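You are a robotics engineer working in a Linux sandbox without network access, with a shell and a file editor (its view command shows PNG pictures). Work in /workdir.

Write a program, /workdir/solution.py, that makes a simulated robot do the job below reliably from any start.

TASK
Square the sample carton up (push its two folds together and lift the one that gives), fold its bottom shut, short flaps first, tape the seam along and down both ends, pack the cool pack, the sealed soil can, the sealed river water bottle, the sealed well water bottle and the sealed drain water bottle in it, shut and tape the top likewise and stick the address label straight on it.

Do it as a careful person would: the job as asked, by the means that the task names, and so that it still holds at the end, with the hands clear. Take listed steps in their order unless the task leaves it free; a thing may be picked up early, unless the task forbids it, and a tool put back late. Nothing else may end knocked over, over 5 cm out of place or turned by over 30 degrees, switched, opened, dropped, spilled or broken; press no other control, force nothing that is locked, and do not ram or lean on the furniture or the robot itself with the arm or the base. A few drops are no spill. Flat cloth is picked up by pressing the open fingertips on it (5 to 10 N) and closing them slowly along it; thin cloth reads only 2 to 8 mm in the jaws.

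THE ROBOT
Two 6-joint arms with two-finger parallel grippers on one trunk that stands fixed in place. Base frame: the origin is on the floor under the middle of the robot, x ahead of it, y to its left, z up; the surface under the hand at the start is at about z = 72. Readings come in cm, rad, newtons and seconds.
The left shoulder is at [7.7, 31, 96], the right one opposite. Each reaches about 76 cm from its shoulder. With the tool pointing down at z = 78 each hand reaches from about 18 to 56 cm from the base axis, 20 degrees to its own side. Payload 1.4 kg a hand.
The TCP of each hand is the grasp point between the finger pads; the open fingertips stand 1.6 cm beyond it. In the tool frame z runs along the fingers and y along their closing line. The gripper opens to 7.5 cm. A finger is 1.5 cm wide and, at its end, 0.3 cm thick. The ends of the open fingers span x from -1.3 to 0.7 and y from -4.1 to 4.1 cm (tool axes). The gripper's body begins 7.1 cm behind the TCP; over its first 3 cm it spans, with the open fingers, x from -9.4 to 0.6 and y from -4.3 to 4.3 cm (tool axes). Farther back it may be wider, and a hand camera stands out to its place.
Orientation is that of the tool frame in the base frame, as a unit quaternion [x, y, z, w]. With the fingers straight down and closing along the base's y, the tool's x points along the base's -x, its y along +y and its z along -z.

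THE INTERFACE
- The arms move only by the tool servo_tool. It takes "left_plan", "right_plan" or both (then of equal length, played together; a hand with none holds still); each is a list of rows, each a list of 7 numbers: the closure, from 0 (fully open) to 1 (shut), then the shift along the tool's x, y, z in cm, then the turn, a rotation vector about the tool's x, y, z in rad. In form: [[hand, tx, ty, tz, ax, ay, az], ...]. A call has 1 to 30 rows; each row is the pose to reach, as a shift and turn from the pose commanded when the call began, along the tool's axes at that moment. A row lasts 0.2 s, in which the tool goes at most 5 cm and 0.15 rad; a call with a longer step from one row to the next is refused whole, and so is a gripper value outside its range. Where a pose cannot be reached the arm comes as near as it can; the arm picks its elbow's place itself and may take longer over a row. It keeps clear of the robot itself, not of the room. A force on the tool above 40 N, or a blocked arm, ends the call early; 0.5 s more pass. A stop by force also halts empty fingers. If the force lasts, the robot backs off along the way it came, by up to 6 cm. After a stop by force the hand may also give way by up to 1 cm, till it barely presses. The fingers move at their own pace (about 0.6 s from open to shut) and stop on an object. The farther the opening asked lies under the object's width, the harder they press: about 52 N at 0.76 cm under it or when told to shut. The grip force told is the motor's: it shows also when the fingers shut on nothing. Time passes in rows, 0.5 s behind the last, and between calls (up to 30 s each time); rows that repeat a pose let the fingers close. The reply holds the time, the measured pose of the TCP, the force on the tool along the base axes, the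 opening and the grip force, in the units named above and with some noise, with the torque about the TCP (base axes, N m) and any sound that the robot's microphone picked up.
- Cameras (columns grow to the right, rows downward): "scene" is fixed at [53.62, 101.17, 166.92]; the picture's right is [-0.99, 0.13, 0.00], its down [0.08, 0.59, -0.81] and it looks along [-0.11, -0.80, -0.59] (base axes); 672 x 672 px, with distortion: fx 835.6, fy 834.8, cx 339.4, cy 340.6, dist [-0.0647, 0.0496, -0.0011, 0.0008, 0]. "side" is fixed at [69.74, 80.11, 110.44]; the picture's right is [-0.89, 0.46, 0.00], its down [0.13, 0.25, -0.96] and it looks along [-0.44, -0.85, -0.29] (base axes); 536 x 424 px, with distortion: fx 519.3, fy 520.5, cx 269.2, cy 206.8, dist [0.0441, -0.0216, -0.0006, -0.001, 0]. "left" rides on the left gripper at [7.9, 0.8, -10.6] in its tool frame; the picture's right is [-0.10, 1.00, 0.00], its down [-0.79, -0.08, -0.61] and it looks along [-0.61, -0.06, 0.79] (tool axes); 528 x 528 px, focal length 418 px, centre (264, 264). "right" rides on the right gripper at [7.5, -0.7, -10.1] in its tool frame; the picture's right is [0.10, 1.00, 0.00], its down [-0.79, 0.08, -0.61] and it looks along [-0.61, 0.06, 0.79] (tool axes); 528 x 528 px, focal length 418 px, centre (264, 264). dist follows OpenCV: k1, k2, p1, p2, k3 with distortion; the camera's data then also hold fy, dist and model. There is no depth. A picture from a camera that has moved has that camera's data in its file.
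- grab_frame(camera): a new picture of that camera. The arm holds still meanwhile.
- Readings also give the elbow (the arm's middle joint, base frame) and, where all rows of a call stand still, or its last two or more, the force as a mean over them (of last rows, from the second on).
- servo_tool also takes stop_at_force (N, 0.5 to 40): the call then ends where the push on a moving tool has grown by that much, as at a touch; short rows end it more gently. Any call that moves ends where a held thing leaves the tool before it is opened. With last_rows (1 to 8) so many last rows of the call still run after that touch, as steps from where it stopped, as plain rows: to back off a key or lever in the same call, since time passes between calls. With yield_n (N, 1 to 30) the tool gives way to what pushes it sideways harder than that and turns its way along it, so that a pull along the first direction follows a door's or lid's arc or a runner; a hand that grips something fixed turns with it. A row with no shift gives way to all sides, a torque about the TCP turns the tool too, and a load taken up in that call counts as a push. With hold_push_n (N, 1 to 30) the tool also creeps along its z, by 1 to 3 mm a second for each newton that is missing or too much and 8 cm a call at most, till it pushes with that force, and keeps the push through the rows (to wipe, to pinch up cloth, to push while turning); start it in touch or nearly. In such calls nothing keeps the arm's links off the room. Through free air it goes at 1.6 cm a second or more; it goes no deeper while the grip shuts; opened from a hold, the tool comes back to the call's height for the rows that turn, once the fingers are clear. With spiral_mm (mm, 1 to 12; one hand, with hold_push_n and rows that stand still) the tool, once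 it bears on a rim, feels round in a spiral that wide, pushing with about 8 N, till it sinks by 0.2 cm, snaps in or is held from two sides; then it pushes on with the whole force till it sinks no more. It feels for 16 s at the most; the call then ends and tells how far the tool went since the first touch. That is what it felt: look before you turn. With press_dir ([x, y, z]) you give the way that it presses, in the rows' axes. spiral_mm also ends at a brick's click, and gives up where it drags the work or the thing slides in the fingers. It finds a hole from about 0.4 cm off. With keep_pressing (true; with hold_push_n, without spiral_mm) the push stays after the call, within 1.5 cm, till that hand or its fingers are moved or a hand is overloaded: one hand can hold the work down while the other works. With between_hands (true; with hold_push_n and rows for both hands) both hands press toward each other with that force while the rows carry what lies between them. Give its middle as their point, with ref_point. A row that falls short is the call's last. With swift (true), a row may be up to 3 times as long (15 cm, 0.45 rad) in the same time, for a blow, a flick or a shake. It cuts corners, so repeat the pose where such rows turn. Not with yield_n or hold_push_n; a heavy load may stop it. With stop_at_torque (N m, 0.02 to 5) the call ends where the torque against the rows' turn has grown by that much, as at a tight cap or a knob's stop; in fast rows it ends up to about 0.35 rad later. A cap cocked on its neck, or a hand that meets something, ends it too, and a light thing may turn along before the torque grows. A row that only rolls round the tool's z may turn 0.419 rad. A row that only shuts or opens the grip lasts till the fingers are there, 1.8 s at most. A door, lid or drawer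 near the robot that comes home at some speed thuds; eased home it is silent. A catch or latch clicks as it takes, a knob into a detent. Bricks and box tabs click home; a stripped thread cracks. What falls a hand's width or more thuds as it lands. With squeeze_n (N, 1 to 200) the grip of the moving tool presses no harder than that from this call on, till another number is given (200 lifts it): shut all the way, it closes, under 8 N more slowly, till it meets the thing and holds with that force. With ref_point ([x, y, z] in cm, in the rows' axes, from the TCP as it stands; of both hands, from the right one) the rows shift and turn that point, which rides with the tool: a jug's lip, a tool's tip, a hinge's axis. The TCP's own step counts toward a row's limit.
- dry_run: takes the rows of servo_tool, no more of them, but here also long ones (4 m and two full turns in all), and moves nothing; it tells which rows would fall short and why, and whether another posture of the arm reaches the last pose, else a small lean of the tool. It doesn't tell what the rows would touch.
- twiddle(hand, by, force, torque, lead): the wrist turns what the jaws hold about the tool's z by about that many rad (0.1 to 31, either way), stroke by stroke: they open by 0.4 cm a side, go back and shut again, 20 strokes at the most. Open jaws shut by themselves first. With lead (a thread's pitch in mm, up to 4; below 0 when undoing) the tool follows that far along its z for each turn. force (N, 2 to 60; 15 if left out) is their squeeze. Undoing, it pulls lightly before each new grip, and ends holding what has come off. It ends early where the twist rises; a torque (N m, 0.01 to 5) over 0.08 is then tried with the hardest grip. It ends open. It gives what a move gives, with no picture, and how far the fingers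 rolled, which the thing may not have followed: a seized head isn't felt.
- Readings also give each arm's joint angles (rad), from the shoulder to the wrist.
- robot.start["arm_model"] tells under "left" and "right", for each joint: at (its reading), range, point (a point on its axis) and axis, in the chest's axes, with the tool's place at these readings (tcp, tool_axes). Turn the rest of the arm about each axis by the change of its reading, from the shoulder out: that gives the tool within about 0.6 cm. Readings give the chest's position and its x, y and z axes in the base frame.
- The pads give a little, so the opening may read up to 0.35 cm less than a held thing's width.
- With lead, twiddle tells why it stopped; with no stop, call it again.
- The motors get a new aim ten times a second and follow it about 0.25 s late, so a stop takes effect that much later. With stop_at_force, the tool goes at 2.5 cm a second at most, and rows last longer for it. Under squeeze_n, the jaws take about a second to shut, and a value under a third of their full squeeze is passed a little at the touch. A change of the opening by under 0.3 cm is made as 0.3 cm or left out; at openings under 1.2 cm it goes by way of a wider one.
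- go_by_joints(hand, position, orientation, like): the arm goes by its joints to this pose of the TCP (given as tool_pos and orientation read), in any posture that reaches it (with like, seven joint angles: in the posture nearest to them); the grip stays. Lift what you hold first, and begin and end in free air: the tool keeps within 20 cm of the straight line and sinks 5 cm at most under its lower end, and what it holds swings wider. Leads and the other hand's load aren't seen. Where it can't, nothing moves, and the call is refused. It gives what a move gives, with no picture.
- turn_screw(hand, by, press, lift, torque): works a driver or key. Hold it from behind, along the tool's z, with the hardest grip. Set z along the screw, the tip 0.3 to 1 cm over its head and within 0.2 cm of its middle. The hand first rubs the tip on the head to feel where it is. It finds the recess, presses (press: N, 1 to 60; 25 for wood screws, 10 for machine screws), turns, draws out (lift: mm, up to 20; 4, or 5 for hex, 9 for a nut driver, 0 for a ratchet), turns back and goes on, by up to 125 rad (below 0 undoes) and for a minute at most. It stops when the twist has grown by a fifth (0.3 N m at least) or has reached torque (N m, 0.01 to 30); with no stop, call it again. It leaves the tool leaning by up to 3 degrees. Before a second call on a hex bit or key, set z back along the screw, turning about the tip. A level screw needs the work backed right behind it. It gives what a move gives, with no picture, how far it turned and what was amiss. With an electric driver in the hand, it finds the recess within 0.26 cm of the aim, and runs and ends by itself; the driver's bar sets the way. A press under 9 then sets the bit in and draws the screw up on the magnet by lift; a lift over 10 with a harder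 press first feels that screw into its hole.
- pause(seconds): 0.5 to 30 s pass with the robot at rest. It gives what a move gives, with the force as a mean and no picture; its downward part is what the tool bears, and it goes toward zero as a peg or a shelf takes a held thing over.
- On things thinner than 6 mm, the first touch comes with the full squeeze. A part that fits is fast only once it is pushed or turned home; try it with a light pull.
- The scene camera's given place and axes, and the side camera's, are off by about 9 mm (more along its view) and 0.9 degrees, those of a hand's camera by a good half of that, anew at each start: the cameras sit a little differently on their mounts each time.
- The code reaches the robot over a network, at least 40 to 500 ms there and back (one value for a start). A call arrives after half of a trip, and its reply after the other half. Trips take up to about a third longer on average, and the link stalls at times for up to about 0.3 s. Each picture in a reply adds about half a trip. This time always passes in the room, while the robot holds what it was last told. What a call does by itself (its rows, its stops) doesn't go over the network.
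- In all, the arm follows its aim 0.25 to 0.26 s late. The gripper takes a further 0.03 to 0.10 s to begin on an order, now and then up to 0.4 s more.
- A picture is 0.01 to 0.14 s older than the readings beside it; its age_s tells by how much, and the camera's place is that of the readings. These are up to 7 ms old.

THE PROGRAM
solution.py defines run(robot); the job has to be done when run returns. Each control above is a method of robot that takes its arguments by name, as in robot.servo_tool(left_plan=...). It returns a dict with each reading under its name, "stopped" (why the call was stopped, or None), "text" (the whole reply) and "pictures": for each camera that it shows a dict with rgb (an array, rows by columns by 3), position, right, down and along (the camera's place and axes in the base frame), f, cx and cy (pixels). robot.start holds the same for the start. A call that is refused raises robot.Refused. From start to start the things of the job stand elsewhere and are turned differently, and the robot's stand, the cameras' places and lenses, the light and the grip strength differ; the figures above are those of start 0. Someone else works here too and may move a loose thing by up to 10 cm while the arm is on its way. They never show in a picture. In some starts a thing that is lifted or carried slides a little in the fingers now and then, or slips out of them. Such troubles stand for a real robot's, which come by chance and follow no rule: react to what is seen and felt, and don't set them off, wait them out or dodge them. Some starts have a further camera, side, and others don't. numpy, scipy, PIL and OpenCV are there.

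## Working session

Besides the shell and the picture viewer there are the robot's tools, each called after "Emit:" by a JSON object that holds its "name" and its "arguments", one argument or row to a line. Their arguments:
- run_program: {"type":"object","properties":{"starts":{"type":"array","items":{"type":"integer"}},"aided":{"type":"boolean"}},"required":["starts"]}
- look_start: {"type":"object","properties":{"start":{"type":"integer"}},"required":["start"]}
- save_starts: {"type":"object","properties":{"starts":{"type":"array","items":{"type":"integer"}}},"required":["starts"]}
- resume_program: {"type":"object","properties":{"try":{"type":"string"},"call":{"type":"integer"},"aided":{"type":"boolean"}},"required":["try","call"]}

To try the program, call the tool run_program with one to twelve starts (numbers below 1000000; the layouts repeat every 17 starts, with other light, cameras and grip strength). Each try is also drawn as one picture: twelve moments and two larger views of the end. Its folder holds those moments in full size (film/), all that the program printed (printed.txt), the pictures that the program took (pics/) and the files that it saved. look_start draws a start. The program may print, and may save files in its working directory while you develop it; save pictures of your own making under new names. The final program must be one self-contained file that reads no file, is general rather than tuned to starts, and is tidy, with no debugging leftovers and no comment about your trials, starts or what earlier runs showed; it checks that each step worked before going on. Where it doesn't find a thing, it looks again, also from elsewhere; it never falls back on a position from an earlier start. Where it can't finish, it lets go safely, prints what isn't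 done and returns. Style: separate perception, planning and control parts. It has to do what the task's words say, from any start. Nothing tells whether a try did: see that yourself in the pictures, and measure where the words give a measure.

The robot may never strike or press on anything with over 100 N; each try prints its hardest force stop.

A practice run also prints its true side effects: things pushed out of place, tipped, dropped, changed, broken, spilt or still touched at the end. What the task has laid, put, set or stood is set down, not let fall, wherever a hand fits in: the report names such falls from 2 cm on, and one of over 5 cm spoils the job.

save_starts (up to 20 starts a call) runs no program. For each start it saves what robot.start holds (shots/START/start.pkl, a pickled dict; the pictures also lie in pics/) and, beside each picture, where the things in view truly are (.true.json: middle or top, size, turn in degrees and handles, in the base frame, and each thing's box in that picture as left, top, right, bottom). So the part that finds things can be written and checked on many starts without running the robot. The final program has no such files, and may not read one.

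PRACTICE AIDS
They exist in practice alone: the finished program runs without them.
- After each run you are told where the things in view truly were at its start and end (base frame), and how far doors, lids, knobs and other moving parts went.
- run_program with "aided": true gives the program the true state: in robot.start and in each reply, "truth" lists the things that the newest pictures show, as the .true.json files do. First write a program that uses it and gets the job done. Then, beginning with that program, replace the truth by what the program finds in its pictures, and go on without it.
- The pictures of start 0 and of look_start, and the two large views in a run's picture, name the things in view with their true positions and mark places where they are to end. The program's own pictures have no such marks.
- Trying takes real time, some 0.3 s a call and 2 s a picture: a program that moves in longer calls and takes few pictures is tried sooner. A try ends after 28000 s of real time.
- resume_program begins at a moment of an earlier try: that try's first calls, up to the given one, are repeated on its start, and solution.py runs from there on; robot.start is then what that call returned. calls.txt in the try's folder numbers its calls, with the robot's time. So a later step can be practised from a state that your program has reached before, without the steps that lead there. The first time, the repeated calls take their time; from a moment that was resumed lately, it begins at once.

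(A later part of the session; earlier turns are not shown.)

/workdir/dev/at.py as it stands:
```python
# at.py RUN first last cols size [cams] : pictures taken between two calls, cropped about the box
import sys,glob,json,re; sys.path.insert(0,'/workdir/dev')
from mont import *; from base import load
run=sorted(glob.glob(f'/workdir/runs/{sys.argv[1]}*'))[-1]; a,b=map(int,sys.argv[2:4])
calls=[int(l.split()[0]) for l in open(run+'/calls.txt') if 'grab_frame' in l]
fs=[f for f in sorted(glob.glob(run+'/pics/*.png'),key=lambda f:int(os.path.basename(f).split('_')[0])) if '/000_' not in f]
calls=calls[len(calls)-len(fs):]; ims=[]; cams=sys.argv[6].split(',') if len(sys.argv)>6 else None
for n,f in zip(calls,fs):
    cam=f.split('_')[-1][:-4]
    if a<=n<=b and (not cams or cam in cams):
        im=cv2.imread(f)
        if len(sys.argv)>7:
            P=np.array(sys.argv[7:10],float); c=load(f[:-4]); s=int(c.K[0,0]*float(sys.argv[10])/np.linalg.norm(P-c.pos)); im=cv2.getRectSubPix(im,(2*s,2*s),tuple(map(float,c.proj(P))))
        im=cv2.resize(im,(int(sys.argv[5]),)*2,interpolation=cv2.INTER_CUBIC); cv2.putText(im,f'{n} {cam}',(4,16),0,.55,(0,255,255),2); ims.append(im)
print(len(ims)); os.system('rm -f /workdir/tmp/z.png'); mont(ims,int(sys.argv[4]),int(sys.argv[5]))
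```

```bash
cd /workdir; cat src/o_turn.py; sed -n '/def find_carton/,/^$/p;/def find_box/,/^$/p' src/j_worker.py
```

```text
class Turner(Taper):
    """Turning the carton over between both hands."""

    SQUEEZE, CARTON_WEIGHT = 5.0, 1.0
    LAG = 1.5                            # how far the foot of the box trails the hand that sets it down

    def lay_on_side(self):
        """Lift the box between two fingertips, so that it swings from its flaps onto its far wall."""
        hands, box = self.hands, self.world.carton
        styles = {hand: self.style(TURN_OVER[hand], box, work=swing_of(box)) for hand in HANDS}

        def clamp(place, stop, off=0.0, squeeze=0.0, lift=0.0):
            return {hand: pivot(place, hand, *stop, *styles[hand]).shifted(sign * off * place.u)
                    .pushing(lift * Z - sign * squeeze * place.u) for hand, sign in OUTWARD.items()}

        start, top, end = SWING
        self.approach(**clamp(box.place, start, off=4.5))
        self.confirm_box(*HANDS)
        hands.move(1.2, **clamp(box.place, start, off=1.5))
        hands.settle(*HANDS, within=0.3)
        hands.move(CREEP, **clamp(box.place, start))
        hands.move(ramp=0.7, **clamp(box.place, start, squeeze=self.SQUEEZE))
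        for place, stop in ((box.place, top), (self.work, np.add(end, (0, 1)))):
            self.check_clamp()
            self.world.carton = after_swing(place)
            hands.move(0.5, 3, rest=3, **clamp(place, stop, squeeze=self.SQUEEZE, lift=self.CARTON_WEIGHT / 2))
        hands.move(CREEP, **clamp(self.work, np.add(end, (0, -0.3)), squeeze=self.SQUEEZE))
        hands.move(ramp=0.7, **clamp(self.work, end))
        felt = after_swing(self.work.moved(v=sum(map(hands.lag, HANDS)) @ self.work.v / 2))
        hands.move(0.8, **clamp(self.work, end, off=4.5))
        self.world.carton = felt
        seen = self.find_box(1, 2, or_else=[box])
        if not seen.lying:
            raise Setback('the carton has not swung round')
        if seen.place.distance(felt.place) < 2:
            self.world.carton = seen.at(seen.place.toward(felt.place, 0.5))

    def set_upright(self):
        """Stand the lying box on its shut bottom at the work place."""
        lying, standing = self.world.carton, Box(self.work.moved(v=self.LAG), 90, on_flaps=False)
        self.park(LEFT)
        self.raise_by_flap(RIGHT, standing, *self.style(RAISE_BOX[RIGHT], (lying, standing)))
        if self.find_box(1, 6, or_else=[lying]).lying:
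            raise Setback('the carton does not stand')

    def turn_over(self):
        box = self.world.carton
        if box.on_flaps:
            if min(self.rating(motion, box, work=swing_of(box))[1] for motion in TURN_OVER.values()) < 0.3:
                self.centre_box()
            self.lay_on_side()
        if self.world.carton.lying:
            self.set_upright()

    def centre_box(self):
        """Slide the box back to the work place, between a fingertip on each end wall."""
        hands = self.hands
        for _ in range(3):
            box = self.world.carton
            off = max(box.place.distance(self.work) / 2.2, abs(wrap(box.place.yaw - self.work.yaw)) / 7)
            if box.lying or off < 0.4 or off < 1 and plan_taping(self.arms, box, self.world.fixtures())[1] > 0:
                return
            goal = box.at(box.place.toward(self.work, min(1, 2.5 / off)))
            styles = {hand: self.style(BACK_WALL[hand], box, work=box.panels()) for hand in HANDS}

            def clamp(at, index, squeeze=0.0, drag=ZERO):
                return {hand: BACK_WALL[hand].way(at, *styles[hand])[index].pushing(drag - sign * squeeze * at.place.u)
                        for hand, sign in OUTWARD.items()}

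            weight = self.CARTON_WEIGHT + sum(item.weight for item in self.world.packed)
            self.approach(**clamp(box, 0))
            hands.move(0.6, **clamp(box, 1))
            hands.move(ramp=0.7, **clamp(box, 1, self.SQUEEZE))
            self.check_clamp()
            self.world.carton = goal
            drag = 0.3 * weight * unit(goal.place.origin - box.place.origin + 1e-6)
            hands.move(0.5, 2, **clamp(goal, 1, self.SQUEEZE, drag))
            hands.move(1.0, ramp=0.7, **{hand: [clamp(goal, 1)[hand], clamp(goal, 0)[hand]] for hand in HANDS})
            self.find_box(1, 3)

    def check_clamp(self):
        lag = self.hands.lag(RIGHT) - self.hands.lag(LEFT)
        if abs(lag @ self.world.carton.place.u) > 2.5 or norm(lag) > 4:
            raise Setback('the carton is not between the hands')
    def find_box(self, shear=6, flaps=10, hands=HANDS, or_else=()):
        """Measure the opened carton anew; its shear and its flaps may have changed by about so much."""
        world = self.world
        for pictures in self.views_of(world.carton, (36, 50), hands):
            box, quality = self.locate([world.carton, *or_else], pictures, [3, 3, 8, shear] + [flaps] * 4)
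            if quality > 0.55:
                world.carton, self.last_seen = box, box.at()
                return box
        raise Setback('the carton is not to be seen as expected')

    def find_carton(self):
        """Find the carton after a setback: it may be as it was last seen, as it was to be, or in between."""
        world = self.world
        guesses = [Box(state.place, 4, lying=True) if state is world.flat else state
                   for state in (world.carton, self.last_seen)]
        world.carton, *others = guesses + [box.at(shear=40) for box in guesses if box.shear < 10]
        if not world.carton.lying and max(box.angles[FAR_SIDE] for box in guesses) > 60:
            others += world.carton.sprung()
        box = self.find_box(15 if world.carton.on_flaps else 2, 3 if world.carton.lying else 15, or_else=others)
        if box.lying and box.shear < 9:
            world.carton = self.last_seen = world.flat
            world.flat.place = box.place
            self.find(world.flat)
```

View /workdir/runs/152_start156/film.png

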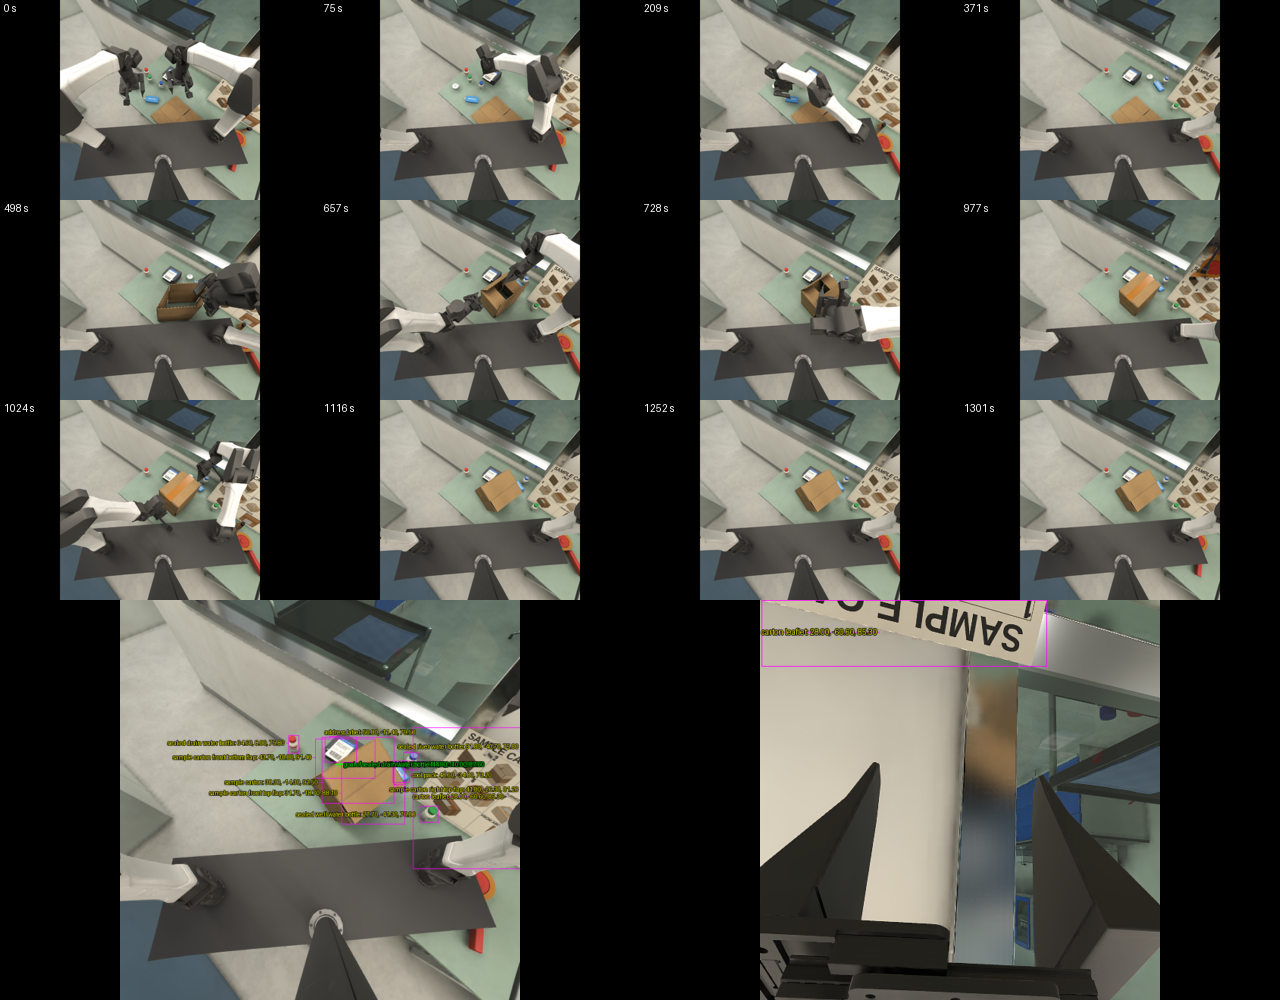

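```bash
cd /workdir; python3 - <<'EOF'
L=open('runs/152_start156/calls.txt').read().split('\n')
print([l.split()[0]+':'+l.split()[1] for l in L if l and 'grab' in l and 740<float(l.split()[1])<1130])
EOF
python3 dev/at.py 152_start156 405 470 6 320; dev/show after_swing swing_of pivot; grep -n "^SWING\|^TURN_OVER" -A2 src/f_motions.py
```

```text
['320:757.1', '323:767.6', '324:768.4', '328:783.2', '333:807.1', '334:807.5', '335:807.9', '340:820.1', '343:828.5', '345:834.6', '346:835.0', '412:1003.3', '414:1009.5', '415:1010.6', '418:1024.1', '419:1024.5', '420:1024.9', '429:1046.7', '431:1053.0', '433:1056.8', '435:1062.8', '437:1066.2', '443:1081.3', '445:1087.6', '447:1093.2', '449:1096.6', '451:1099.8', '457:1115.8', '459:1120.7', '461:1126.0']
21
# f_motions.py
def after_swing(place):
    return Box(place.moved(v=SWING[-1][0] + 1.3), 90, lying=True, on_flaps=False)
# f_motions.py
def pivot(place, hand, v, height, head, dip, roll):
    sign = OUTWARD[hand]
    rot = place.aim(END[hand] + 180 - sign * head, dip, sign * roll)
    return Target.tip(place.at(sign * (END_U + 0.3), v, height), rot, 0)
# f_motions.py
def swing_of(box):
    """The space that the box takes while it is turned over."""
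    return [Solid.on(box.place, (-END_U, END_U), (-15, 14), (0, 30))]
330:SWING = (-4.0, 11.85), (0.0, 17.7), (1.2, 12.35)                    # the fingertips' way, as (v, height)
331-
332-
--
353:TURN_OVER = {hand: Motion(hand, turning_way(hand), (0, 20, 35, 50, 65), (22, 30, 45, 55), (0, 30, 60, 90, -60))
354-             for hand in HANDS}
355-
```

View /workdir/tmp/z.png

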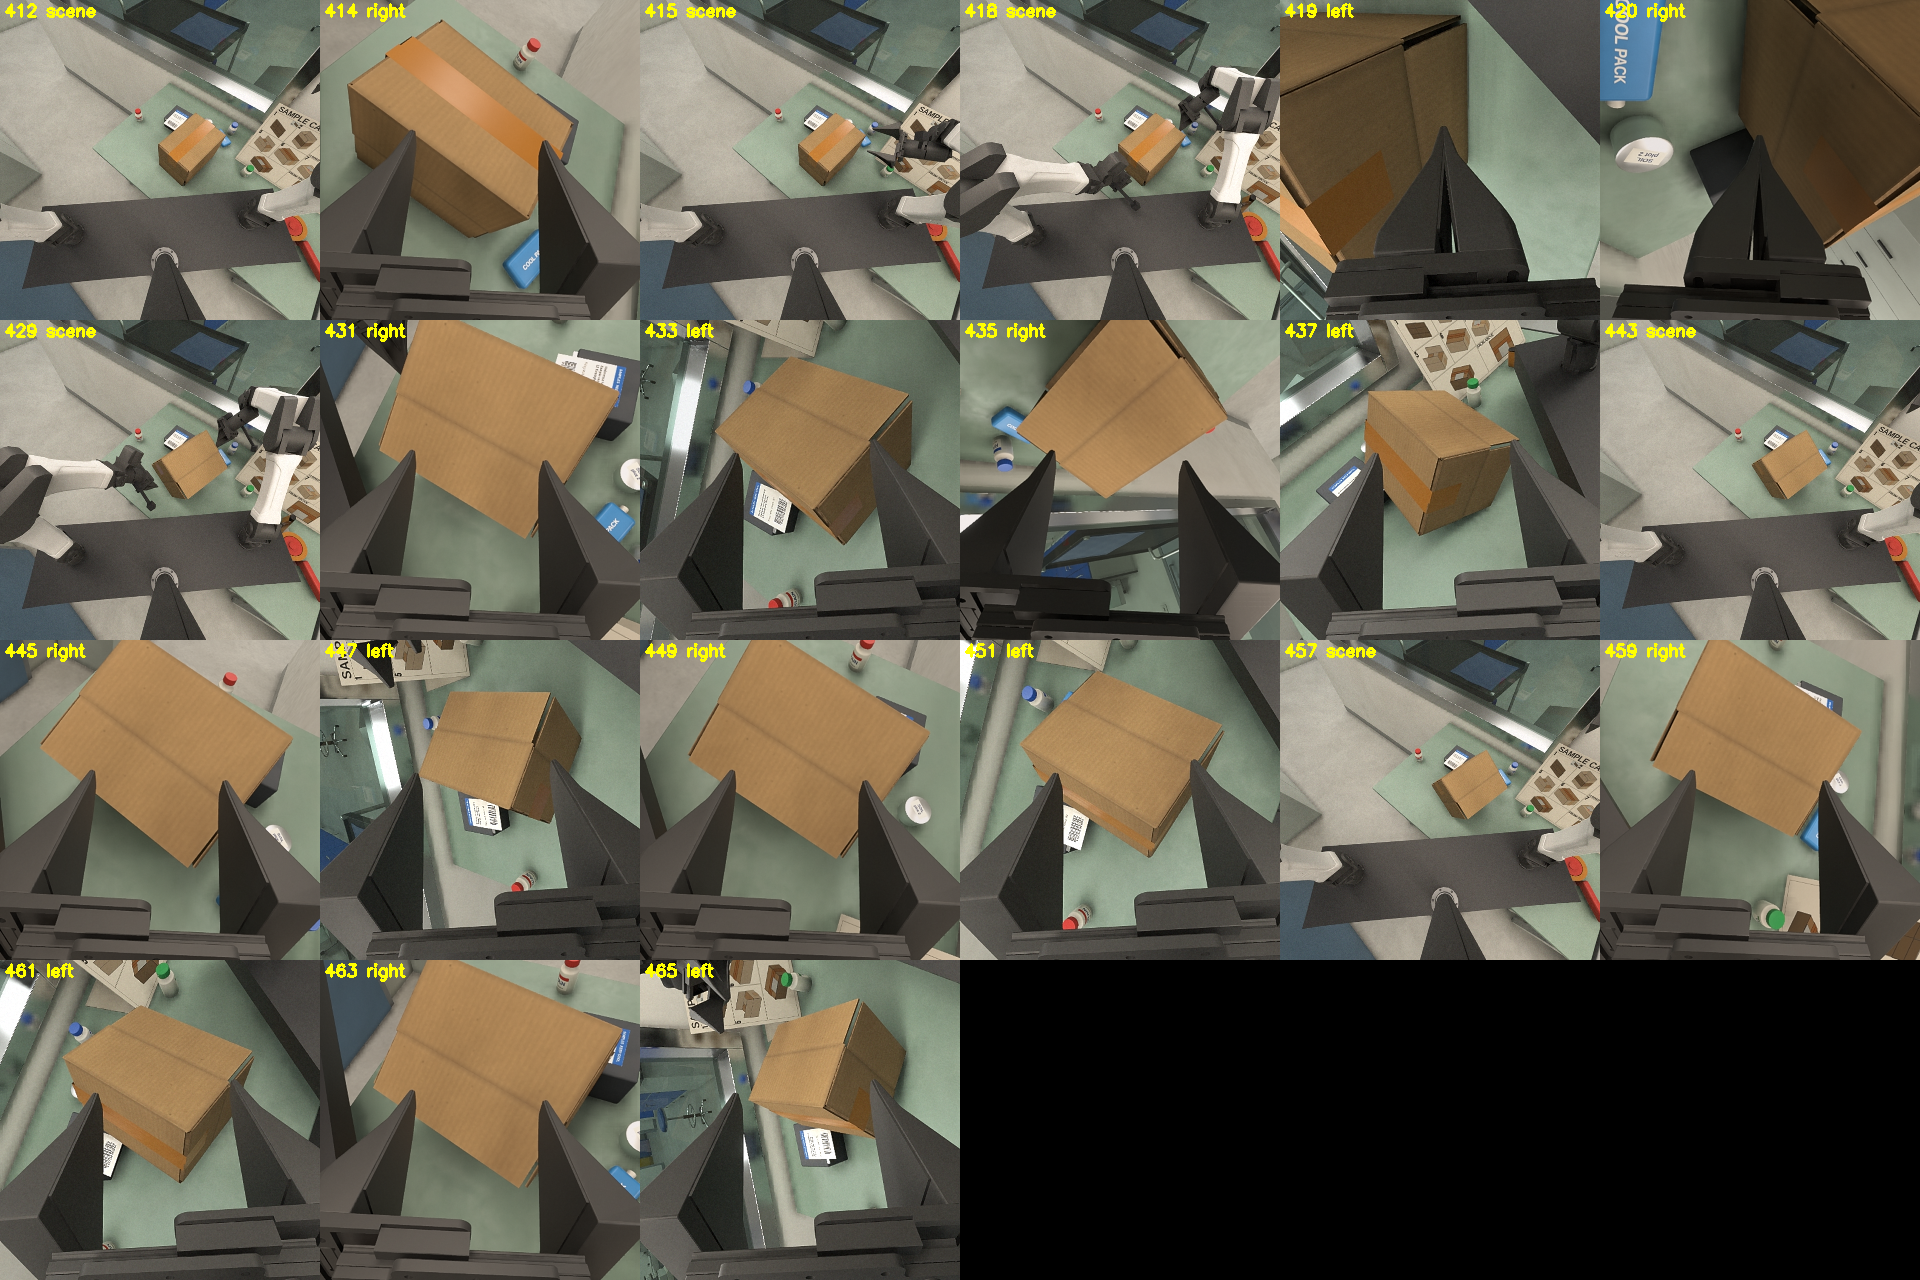

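View /workdir/runs/152_start159/film.png

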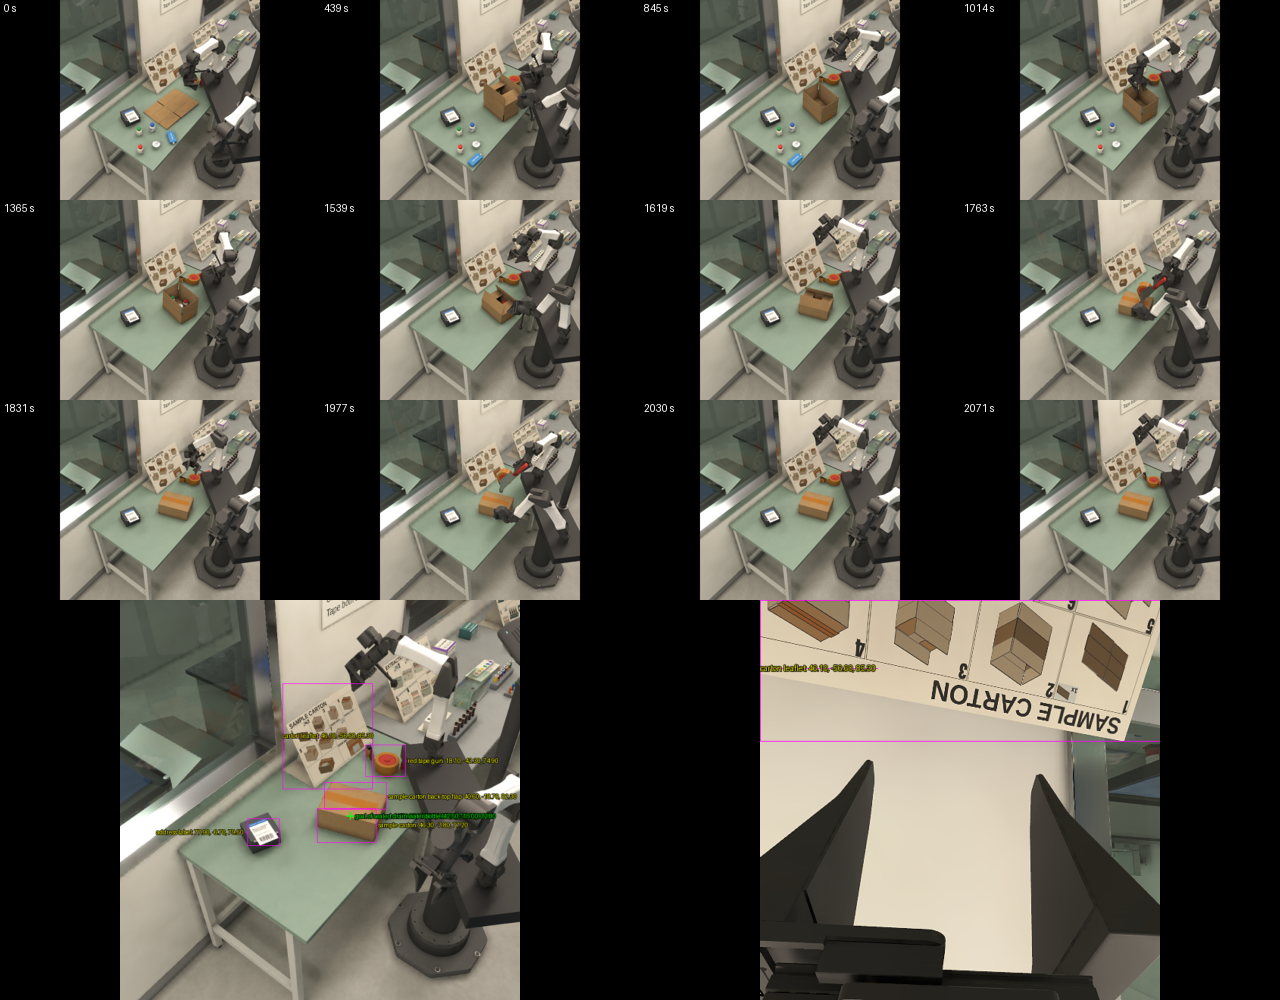

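```bash
cd /workdir; python3 - <<'EOF'
L=open('runs/152_start159/calls.txt').read().split('\n')
print([l.split()[0]+':'+l.split()[1] for l in L if l and 'grab' in l and 1480<float(l.split()[1])<1720])
EOF
python3 dev/at.py 152_start159 640 745 7 270; dev/show back_wall turning_way style rating Motion box_steps; grep -n "^RAISE_BOX" -A2 src/f_motions.py
```

```text
['626:1492.6', '629:1504.3', '639:1530.9', '641:1538.0', '642:1538.5', '645:1547.2', '646:1547.8', '647:1548.3', '650:1557.2', '654:1572.1', '655:1572.5', '656:1572.8', '670:1607.7', '672:1611.3', '673:1612.1', '678:1619.3', '680:1624.0', '681:1624.5', '682:1624.9', '685:1633.5', '688:1643.4', '689:1643.7', '690:1644.1', '695:1656.3', '697:1659.1', '700:1672.0', '701:1672.3']
24
# f_motions.py
class Motion:
    """A step of one hand. way(subject, *style) gives its targets; the styles come best first.
    An awkward style counts as having less room, so it is used only where no other will do.
    """
    def __init__(self, hand, way, *choices, awkward=lambda *style: False):
        self.hand, self.way, self.styles = hand, way, list(itertools.product(*choices))
        self.awkward = np.array([awkward(*style) for style in self.styles])
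    def rate(self, arm, subject, solids, frames=(HOME,), work=(), **conditions):
        """For each frame by which the subject may be moved: the best style and the room along its way."""
        ways = [self.way(subject, *style) for style in self.styles]
        pos, rot, gap = (np.array([[getattr(target, part) for target in way] for way in ways])
                         for part in ('pos', 'rot', 'gap'))
        rooms = np.full((len(frames), len(ways)), 1.5 + room_at_work(pos, rot, gap, work).min(-1) if work else 9.0)
        fit = rooms[0] > min(1.5, rooms.max() - 0.5) if work else rooms[0] > 0
        origins = np.array([frame.origin for frame in frames])[:, None, None]
        axes = np.array([frame.rot for frame in frames])[:, None, None]
        for batch in np.array_split(np.arange(len(frames)), min(len(frames), 1 + len(frames) * pos.size // 30000)):
            poses = origins[batch] + apply(axes[batch], pos[fit] - HOME.origin), axes[batch] @ rot[fit]
            cells = np.ix_(batch, fit)
            rooms[cells] = np.minimum(rooms[cells], ease(arm, *poses, gap[fit], solids, **conditions).min(-1))
        rooms = np.where(self.awkward, np.minimum(rooms, np.clip(0.4 * rooms, 0, 1)), rooms)
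        best = (np.minimum(rooms, 3) - 0.3 * np.linspace(0, 1, len(ways)) - 99 * ~fit).argmax(-1)
        return [self.styles[index] for index in best], rooms[np.arange(len(frames)), best]
    def sweep(self, subject, style):
        """The spheres of the hand along its way."""
        centres = np.vstack([hand_spheres(target.pos, target.rot, target.gap) for target in self.way(subject, *style)])
        return np.c_[centres, np.resize(HAND[:, 3], len(centres))]
# f_motions.py
def back_wall(hand):
    def way(box, head, dip, roll):
        sign = OUTWARD[hand]
        rot = box.place.aim(END[hand] + 180 - sign * head, dip, roll)
        return [Target.tip(box.place.at(sign * (HALF_LENGTH + off), 0, box.top - 2.2 + up), rot, 0)
                for off, up in ((4, 2), (0.5, 0))]
    return way
# f_motions.py
def turning_way(hand):
    return lambda box, *style: [pivot(box.place, hand, *stop, *style).shifted(OUTWARD[hand] * off * box.place.u)
                                for stop, off in zip(SWING, (3, 0, 0))]
# g_layout.py
def box_steps(box):
    """The motions at a standing box, each with what it has to keep clear of."""
    steps = [(motion, {}) for motion in (SKI_ON, *ROLL_LONG.values(), *SHUT_LONG.values())]
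    steps += [(TAPE_SEAM, {'held': HELD_GUN.spheres})]
    for hand in HANDS:
        steps += [(FOLD_SHORT[hand], {'work': all_but_flap(box, END[hand])}), (BACK_WALL[hand], {'work': box.panels()})]
    return steps
# l_erect.py
    def rating(self, motion, subject, **conditions):
        """The best style for a motion among the things as they stand, and the room that it leaves."""
        solids = self.world.solids(self.world.carton)
        (style,), (room,) = motion.rate(self.arms[motion.hand], subject, solids, **conditions)
        return style, room
# l_erect.py
    def style(self, motion, subject, **conditions):
        style, room = self.rating(motion, subject, **conditions)
        if room < -1:
            raise Setback('no room for the hand')
        return style
```

View /workdir/tmp/z.png

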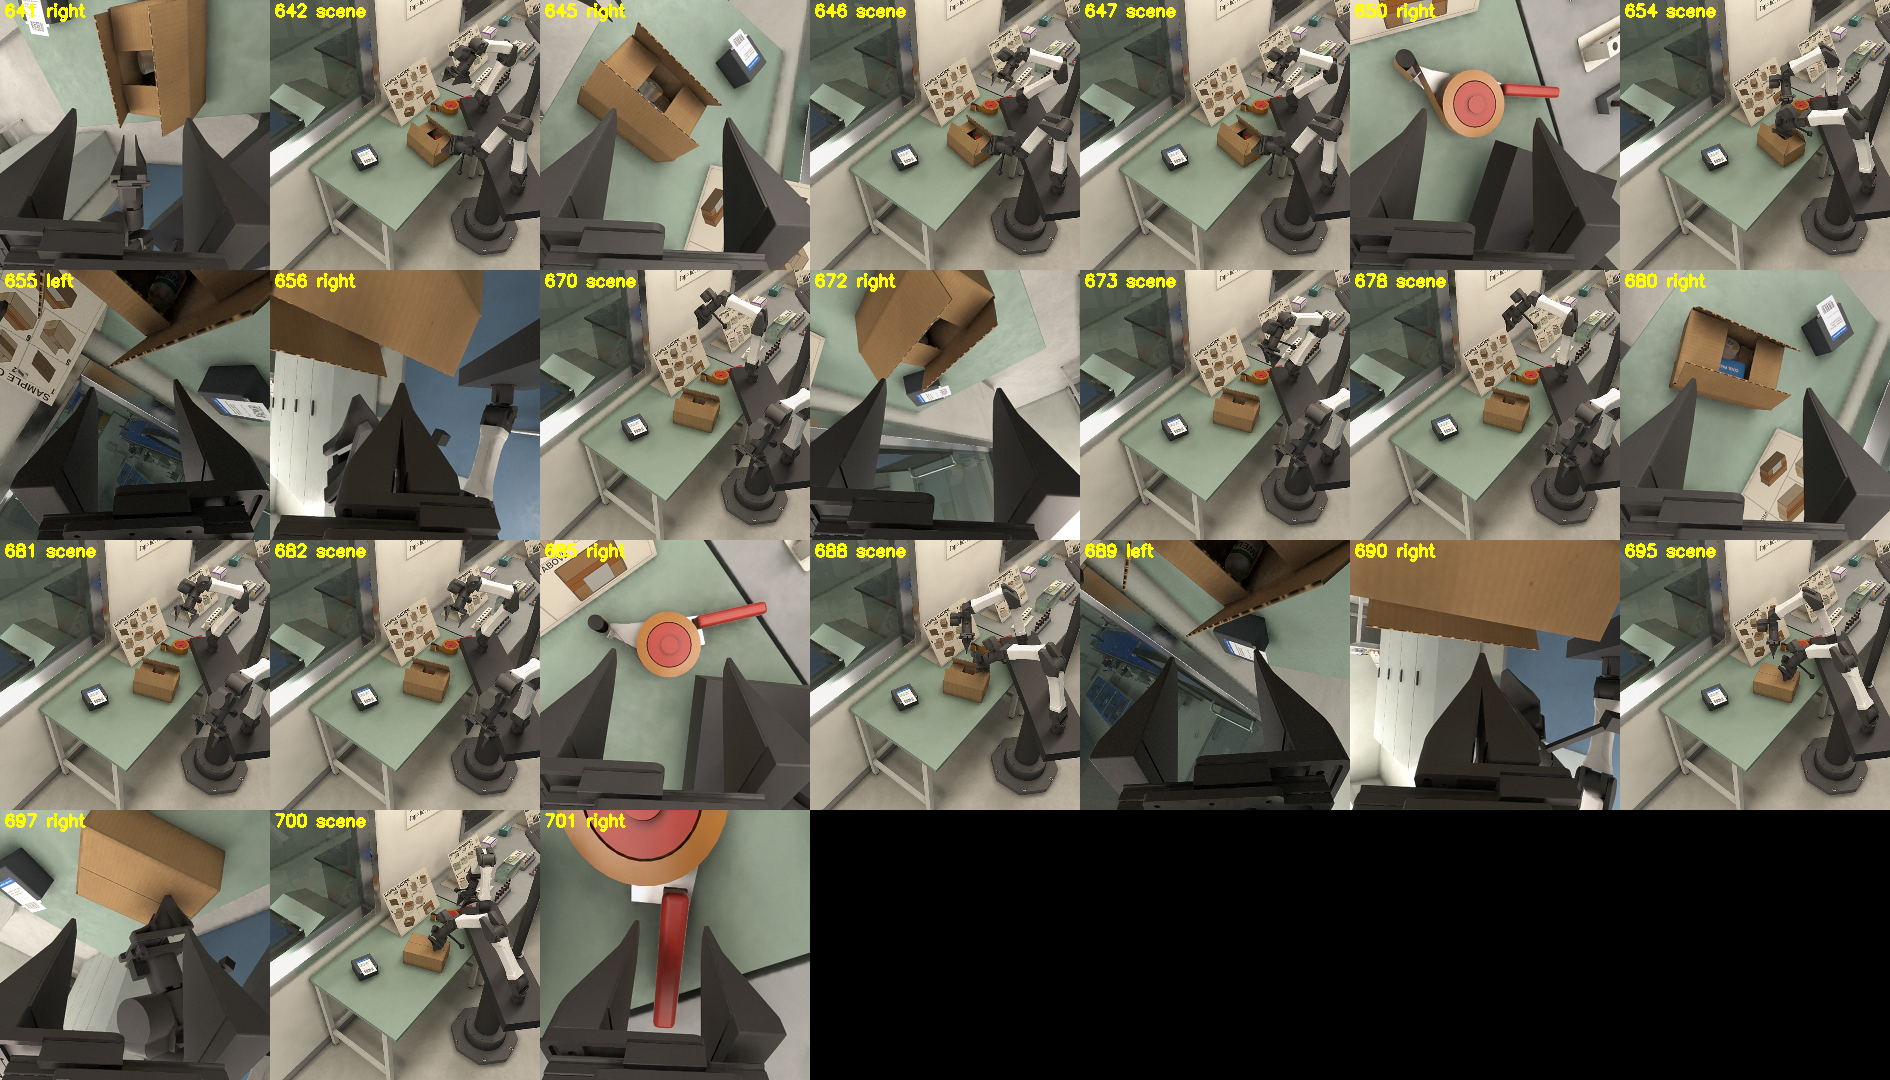

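```bash
cd /workdir; cat src/o_turn.py; cat src/z_job.py
```

```text
class Turner(Taper):
    """Turning the carton over between both hands."""

    SQUEEZE, CARTON_WEIGHT = 5.0, 1.0
    LAG = 1.5                            # how far the foot of the box trails the hand that sets it down

    def lay_on_side(self):
        """Lift the box between two fingertips, so that it swings from its flaps onto its far wall."""
        hands, box = self.hands, self.world.carton
        styles = {hand: self.style(TURN_OVER[hand], box, work=swing_of(box)) for hand in HANDS}

        def clamp(place, stop, off=0.0, squeeze=0.0, lift=0.0):
            return {hand: pivot(place, hand, *stop, *styles[hand]).shifted(sign * off * place.u)
                    .pushing(lift * Z - sign * squeeze * place.u) for hand, sign in OUTWARD.items()}

        start, top, end = SWING
        self.approach(**clamp(box.place, start, off=4.5))
        self.confirm_box(*HANDS)
        hands.move(1.2, **clamp(box.place, start, off=1.5))
        hands.settle(*HANDS, within=0.3)
        hands.move(CREEP, **clamp(box.place, start))
        hands.move(ramp=0.7, **clamp(box.place, start, squeeze=self.SQUEEZE))
        for place, stop in ((box.place, top), (self.work, np.add(end, (0, 1)))):
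            self.check_clamp()
            self.world.carton = after_swing(place)
            hands.move(0.5, 3, rest=3, **clamp(place, stop, squeeze=self.SQUEEZE, lift=self.CARTON_WEIGHT / 2))
        hands.move(CREEP, **clamp(self.work, np.add(end, (0, -0.3)), squeeze=self.SQUEEZE))
        hands.move(ramp=0.7, **clamp(self.work, end))
        felt = after_swing(self.work.moved(v=sum(map(hands.lag, HANDS)) @ self.work.v / 2))
        hands.move(0.8, **clamp(self.work, end, off=4.5))
        self.world.carton = felt
        seen = self.find_box(1, 2, or_else=[box])
        if not seen.lying:
            raise Setback('the carton has not swung round')
        if seen.place.distance(felt.place) < 2:
            self.world.carton = seen.at(seen.place.toward(felt.place, 0.5))

    def set_upright(self):
        """Stand the lying box on its shut bottom at the work place."""
        lying, standing = self.world.carton, Box(self.work.moved(v=self.LAG), 90, on_flaps=False)
        self.park(LEFT)
        self.raise_by_flap(RIGHT, standing, *self.style(RAISE_BOX[RIGHT], (lying, standing)))
        if self.find_box(1, 6, or_else=[lying]).lying:
            raise Setback('the carton does not stand')

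    def turn_over(self):
        box = self.world.carton
        if box.on_flaps:
            if min(self.rating(motion, box, work=swing_of(box))[1] for motion in TURN_OVER.values()) < 0.3:
                self.centre_box()
            self.lay_on_side()
        if self.world.carton.lying:
            self.set_upright()

    def centre_box(self):
        """Slide the box back to the work place, between a fingertip on each end wall."""
        hands = self.hands
        for _ in range(3):
            box = self.world.carton
            off = max(box.place.distance(self.work) / 2.2, abs(wrap(box.place.yaw - self.work.yaw)) / 7)
            if box.lying or off < 0.4 or off < 1 and plan_taping(self.arms, box, self.world.fixtures())[1] > 0:
                return
            goal = box.at(box.place.toward(self.work, min(1, 2.5 / off)))
            styles = {hand: self.style(BACK_WALL[hand], box, work=box.panels()) for hand in HANDS}

            def clamp(at, index, squeeze=0.0, drag=ZERO):
                return {hand: BACK_WALL[hand].way(at, *styles[hand])[index].pushing(drag - sign * squeeze * at.place.u)
                        for hand, sign in OUTWARD.items()}

            weight = self.CARTON_WEIGHT + sum(item.weight for item in self.world.packed)
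            self.approach(**clamp(box, 0))
            hands.move(0.6, **clamp(box, 1))
            hands.move(ramp=0.7, **clamp(box, 1, self.SQUEEZE))
            self.check_clamp()
            self.world.carton = goal
            drag = 0.3 * weight * unit(goal.place.origin - box.place.origin + 1e-6)
            hands.move(0.5, 2, **clamp(goal, 1, self.SQUEEZE, drag))
            hands.move(1.0, ramp=0.7, **{hand: [clamp(goal, 1)[hand], clamp(goal, 0)[hand]] for hand in HANDS})
            self.find_box(1, 3)

    def check_clamp(self):
        lag = self.hands.lag(RIGHT) - self.hands.lag(LEFT)
        if abs(lag @ self.world.carton.place.u) > 2.5 or norm(lag) > 4:
            raise Setback('the carton is not between the hands')


class Job(Labeller):
    """The whole job. Each step goes by what was last seen, so that it can be begun again after a setback."""

    TRIES = 6

    def __init__(self, robot):
        super().__init__(robot)
        self.flat_place, self.steps_done = None, 0

    def steps(self):
        return [('find everything on the table', self.survey),
                ('make room', self.make_room),
                ('square the carton up', self.open_carton),
                ('stand it up', self.stand_up),
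                ('fold the short bottom flaps', self.fold_shorts),
                ('fold the long bottom flaps', self.fold_longs),
                ('tape the bottom', self.seal),
                ('turn the box over', self.turn_over),
                ('pack the samples', self.fill_box),
                ('fold the short top flaps', self.fold_shorts),
                ('fold the long top flaps', self.fold_longs),
                ('tape the top', self.seal),
                ('take the label', self.take_label),
                ('stick the label on', self.stick_label),
                ('put the tape gun back', self.tidy_up)]

    def make_room(self):
        """Lay the gun ready, choose where to work and clear that space."""
        self.stage_gun()
        self.flat_place, self.work, self.zone = plan_layout(self.world, self.arms)
        self.clear(self.zone)
        self.park(*HANDS)

    def fill_box(self):
        self.zone = NO_SPHERES
        self.pack()

    def tidy_up(self):
        """Return the gun; if the box stands on its place, that is slid aside first."""
        world = self.world
        if clearance(world.carton.place.world(FOOTPRINT), 0.0, world.gun.solids(world.gun_home)) < 0:
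            self.work = plan_last_place(world, self.arms)
            self.centre_box()
            self.park(*HANDS)
        self.return_gun()

    def let_go(self):
        """Come out of whatever the hands were doing, put down what they hold, and park."""
        hands, world, carton = self.hands, self.world, self.world.carton
        with suppress(Setback):
            hands.relax(*HANDS)
        if self.holds_gun() and hands.gap(RIGHT) < 1:
            self.lose_gun()
        if carton is not world.flat:
            world.carton = carton.at(angles=[0] * 4)                # flaps may spring up
        try:
            for hand in (RIGHT, LEFT):
                self.withdraw(hand)
            if self.holds_gun():
                self.park(LEFT)
                self.lay_gun()
            elif any(load.weight for load in hands.loads.values()):
                self.regain(self.carry)
            self.park(*HANDS)
        finally:
            world.carton = carton

    def take_step(self, name, step):
        """Returns whether the step has worked, at once or after setbacks."""
        for attempt in range(self.TRIES):
            try:
                if attempt:
                    self.let_go()
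                if attempt and self.steps_done:
                    self.find_carton()
                if self.steps_done > 1:
                    self.check_things()
                    self.clear(self.zone)
                needs_centring = self.steps_done > 5 and step != self.turn_over and self.world.label_waiting
                if needs_centring and attempt not in (2, 4):        # in case it is the centring that fails
                    self.centre_box()
                step()
                return True
            except Setback as setback:
                print(f'Setback while trying to {name}: {setback}')
        return False

    def run(self):
        for name, step in self.steps()[self.steps_done:]:
            if not self.take_step(name, step):
                break
            self.steps_done += 1
        with suppress(Setback):
            self.let_go()
            if self.world.gun_home and misplacement(self.world.gun.place, self.world.gun_home) > 0.9:
                self.return_gun()
        with suppress(Setback):
            self.let_go()
        left = [name for name, _ in self.steps()[self.steps_done:]]
        print('Not done: ' + '; '.join(left) if left else 'The carton is packed, taped and labelled.')


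def run(robot):
    Job(robot).run()
```

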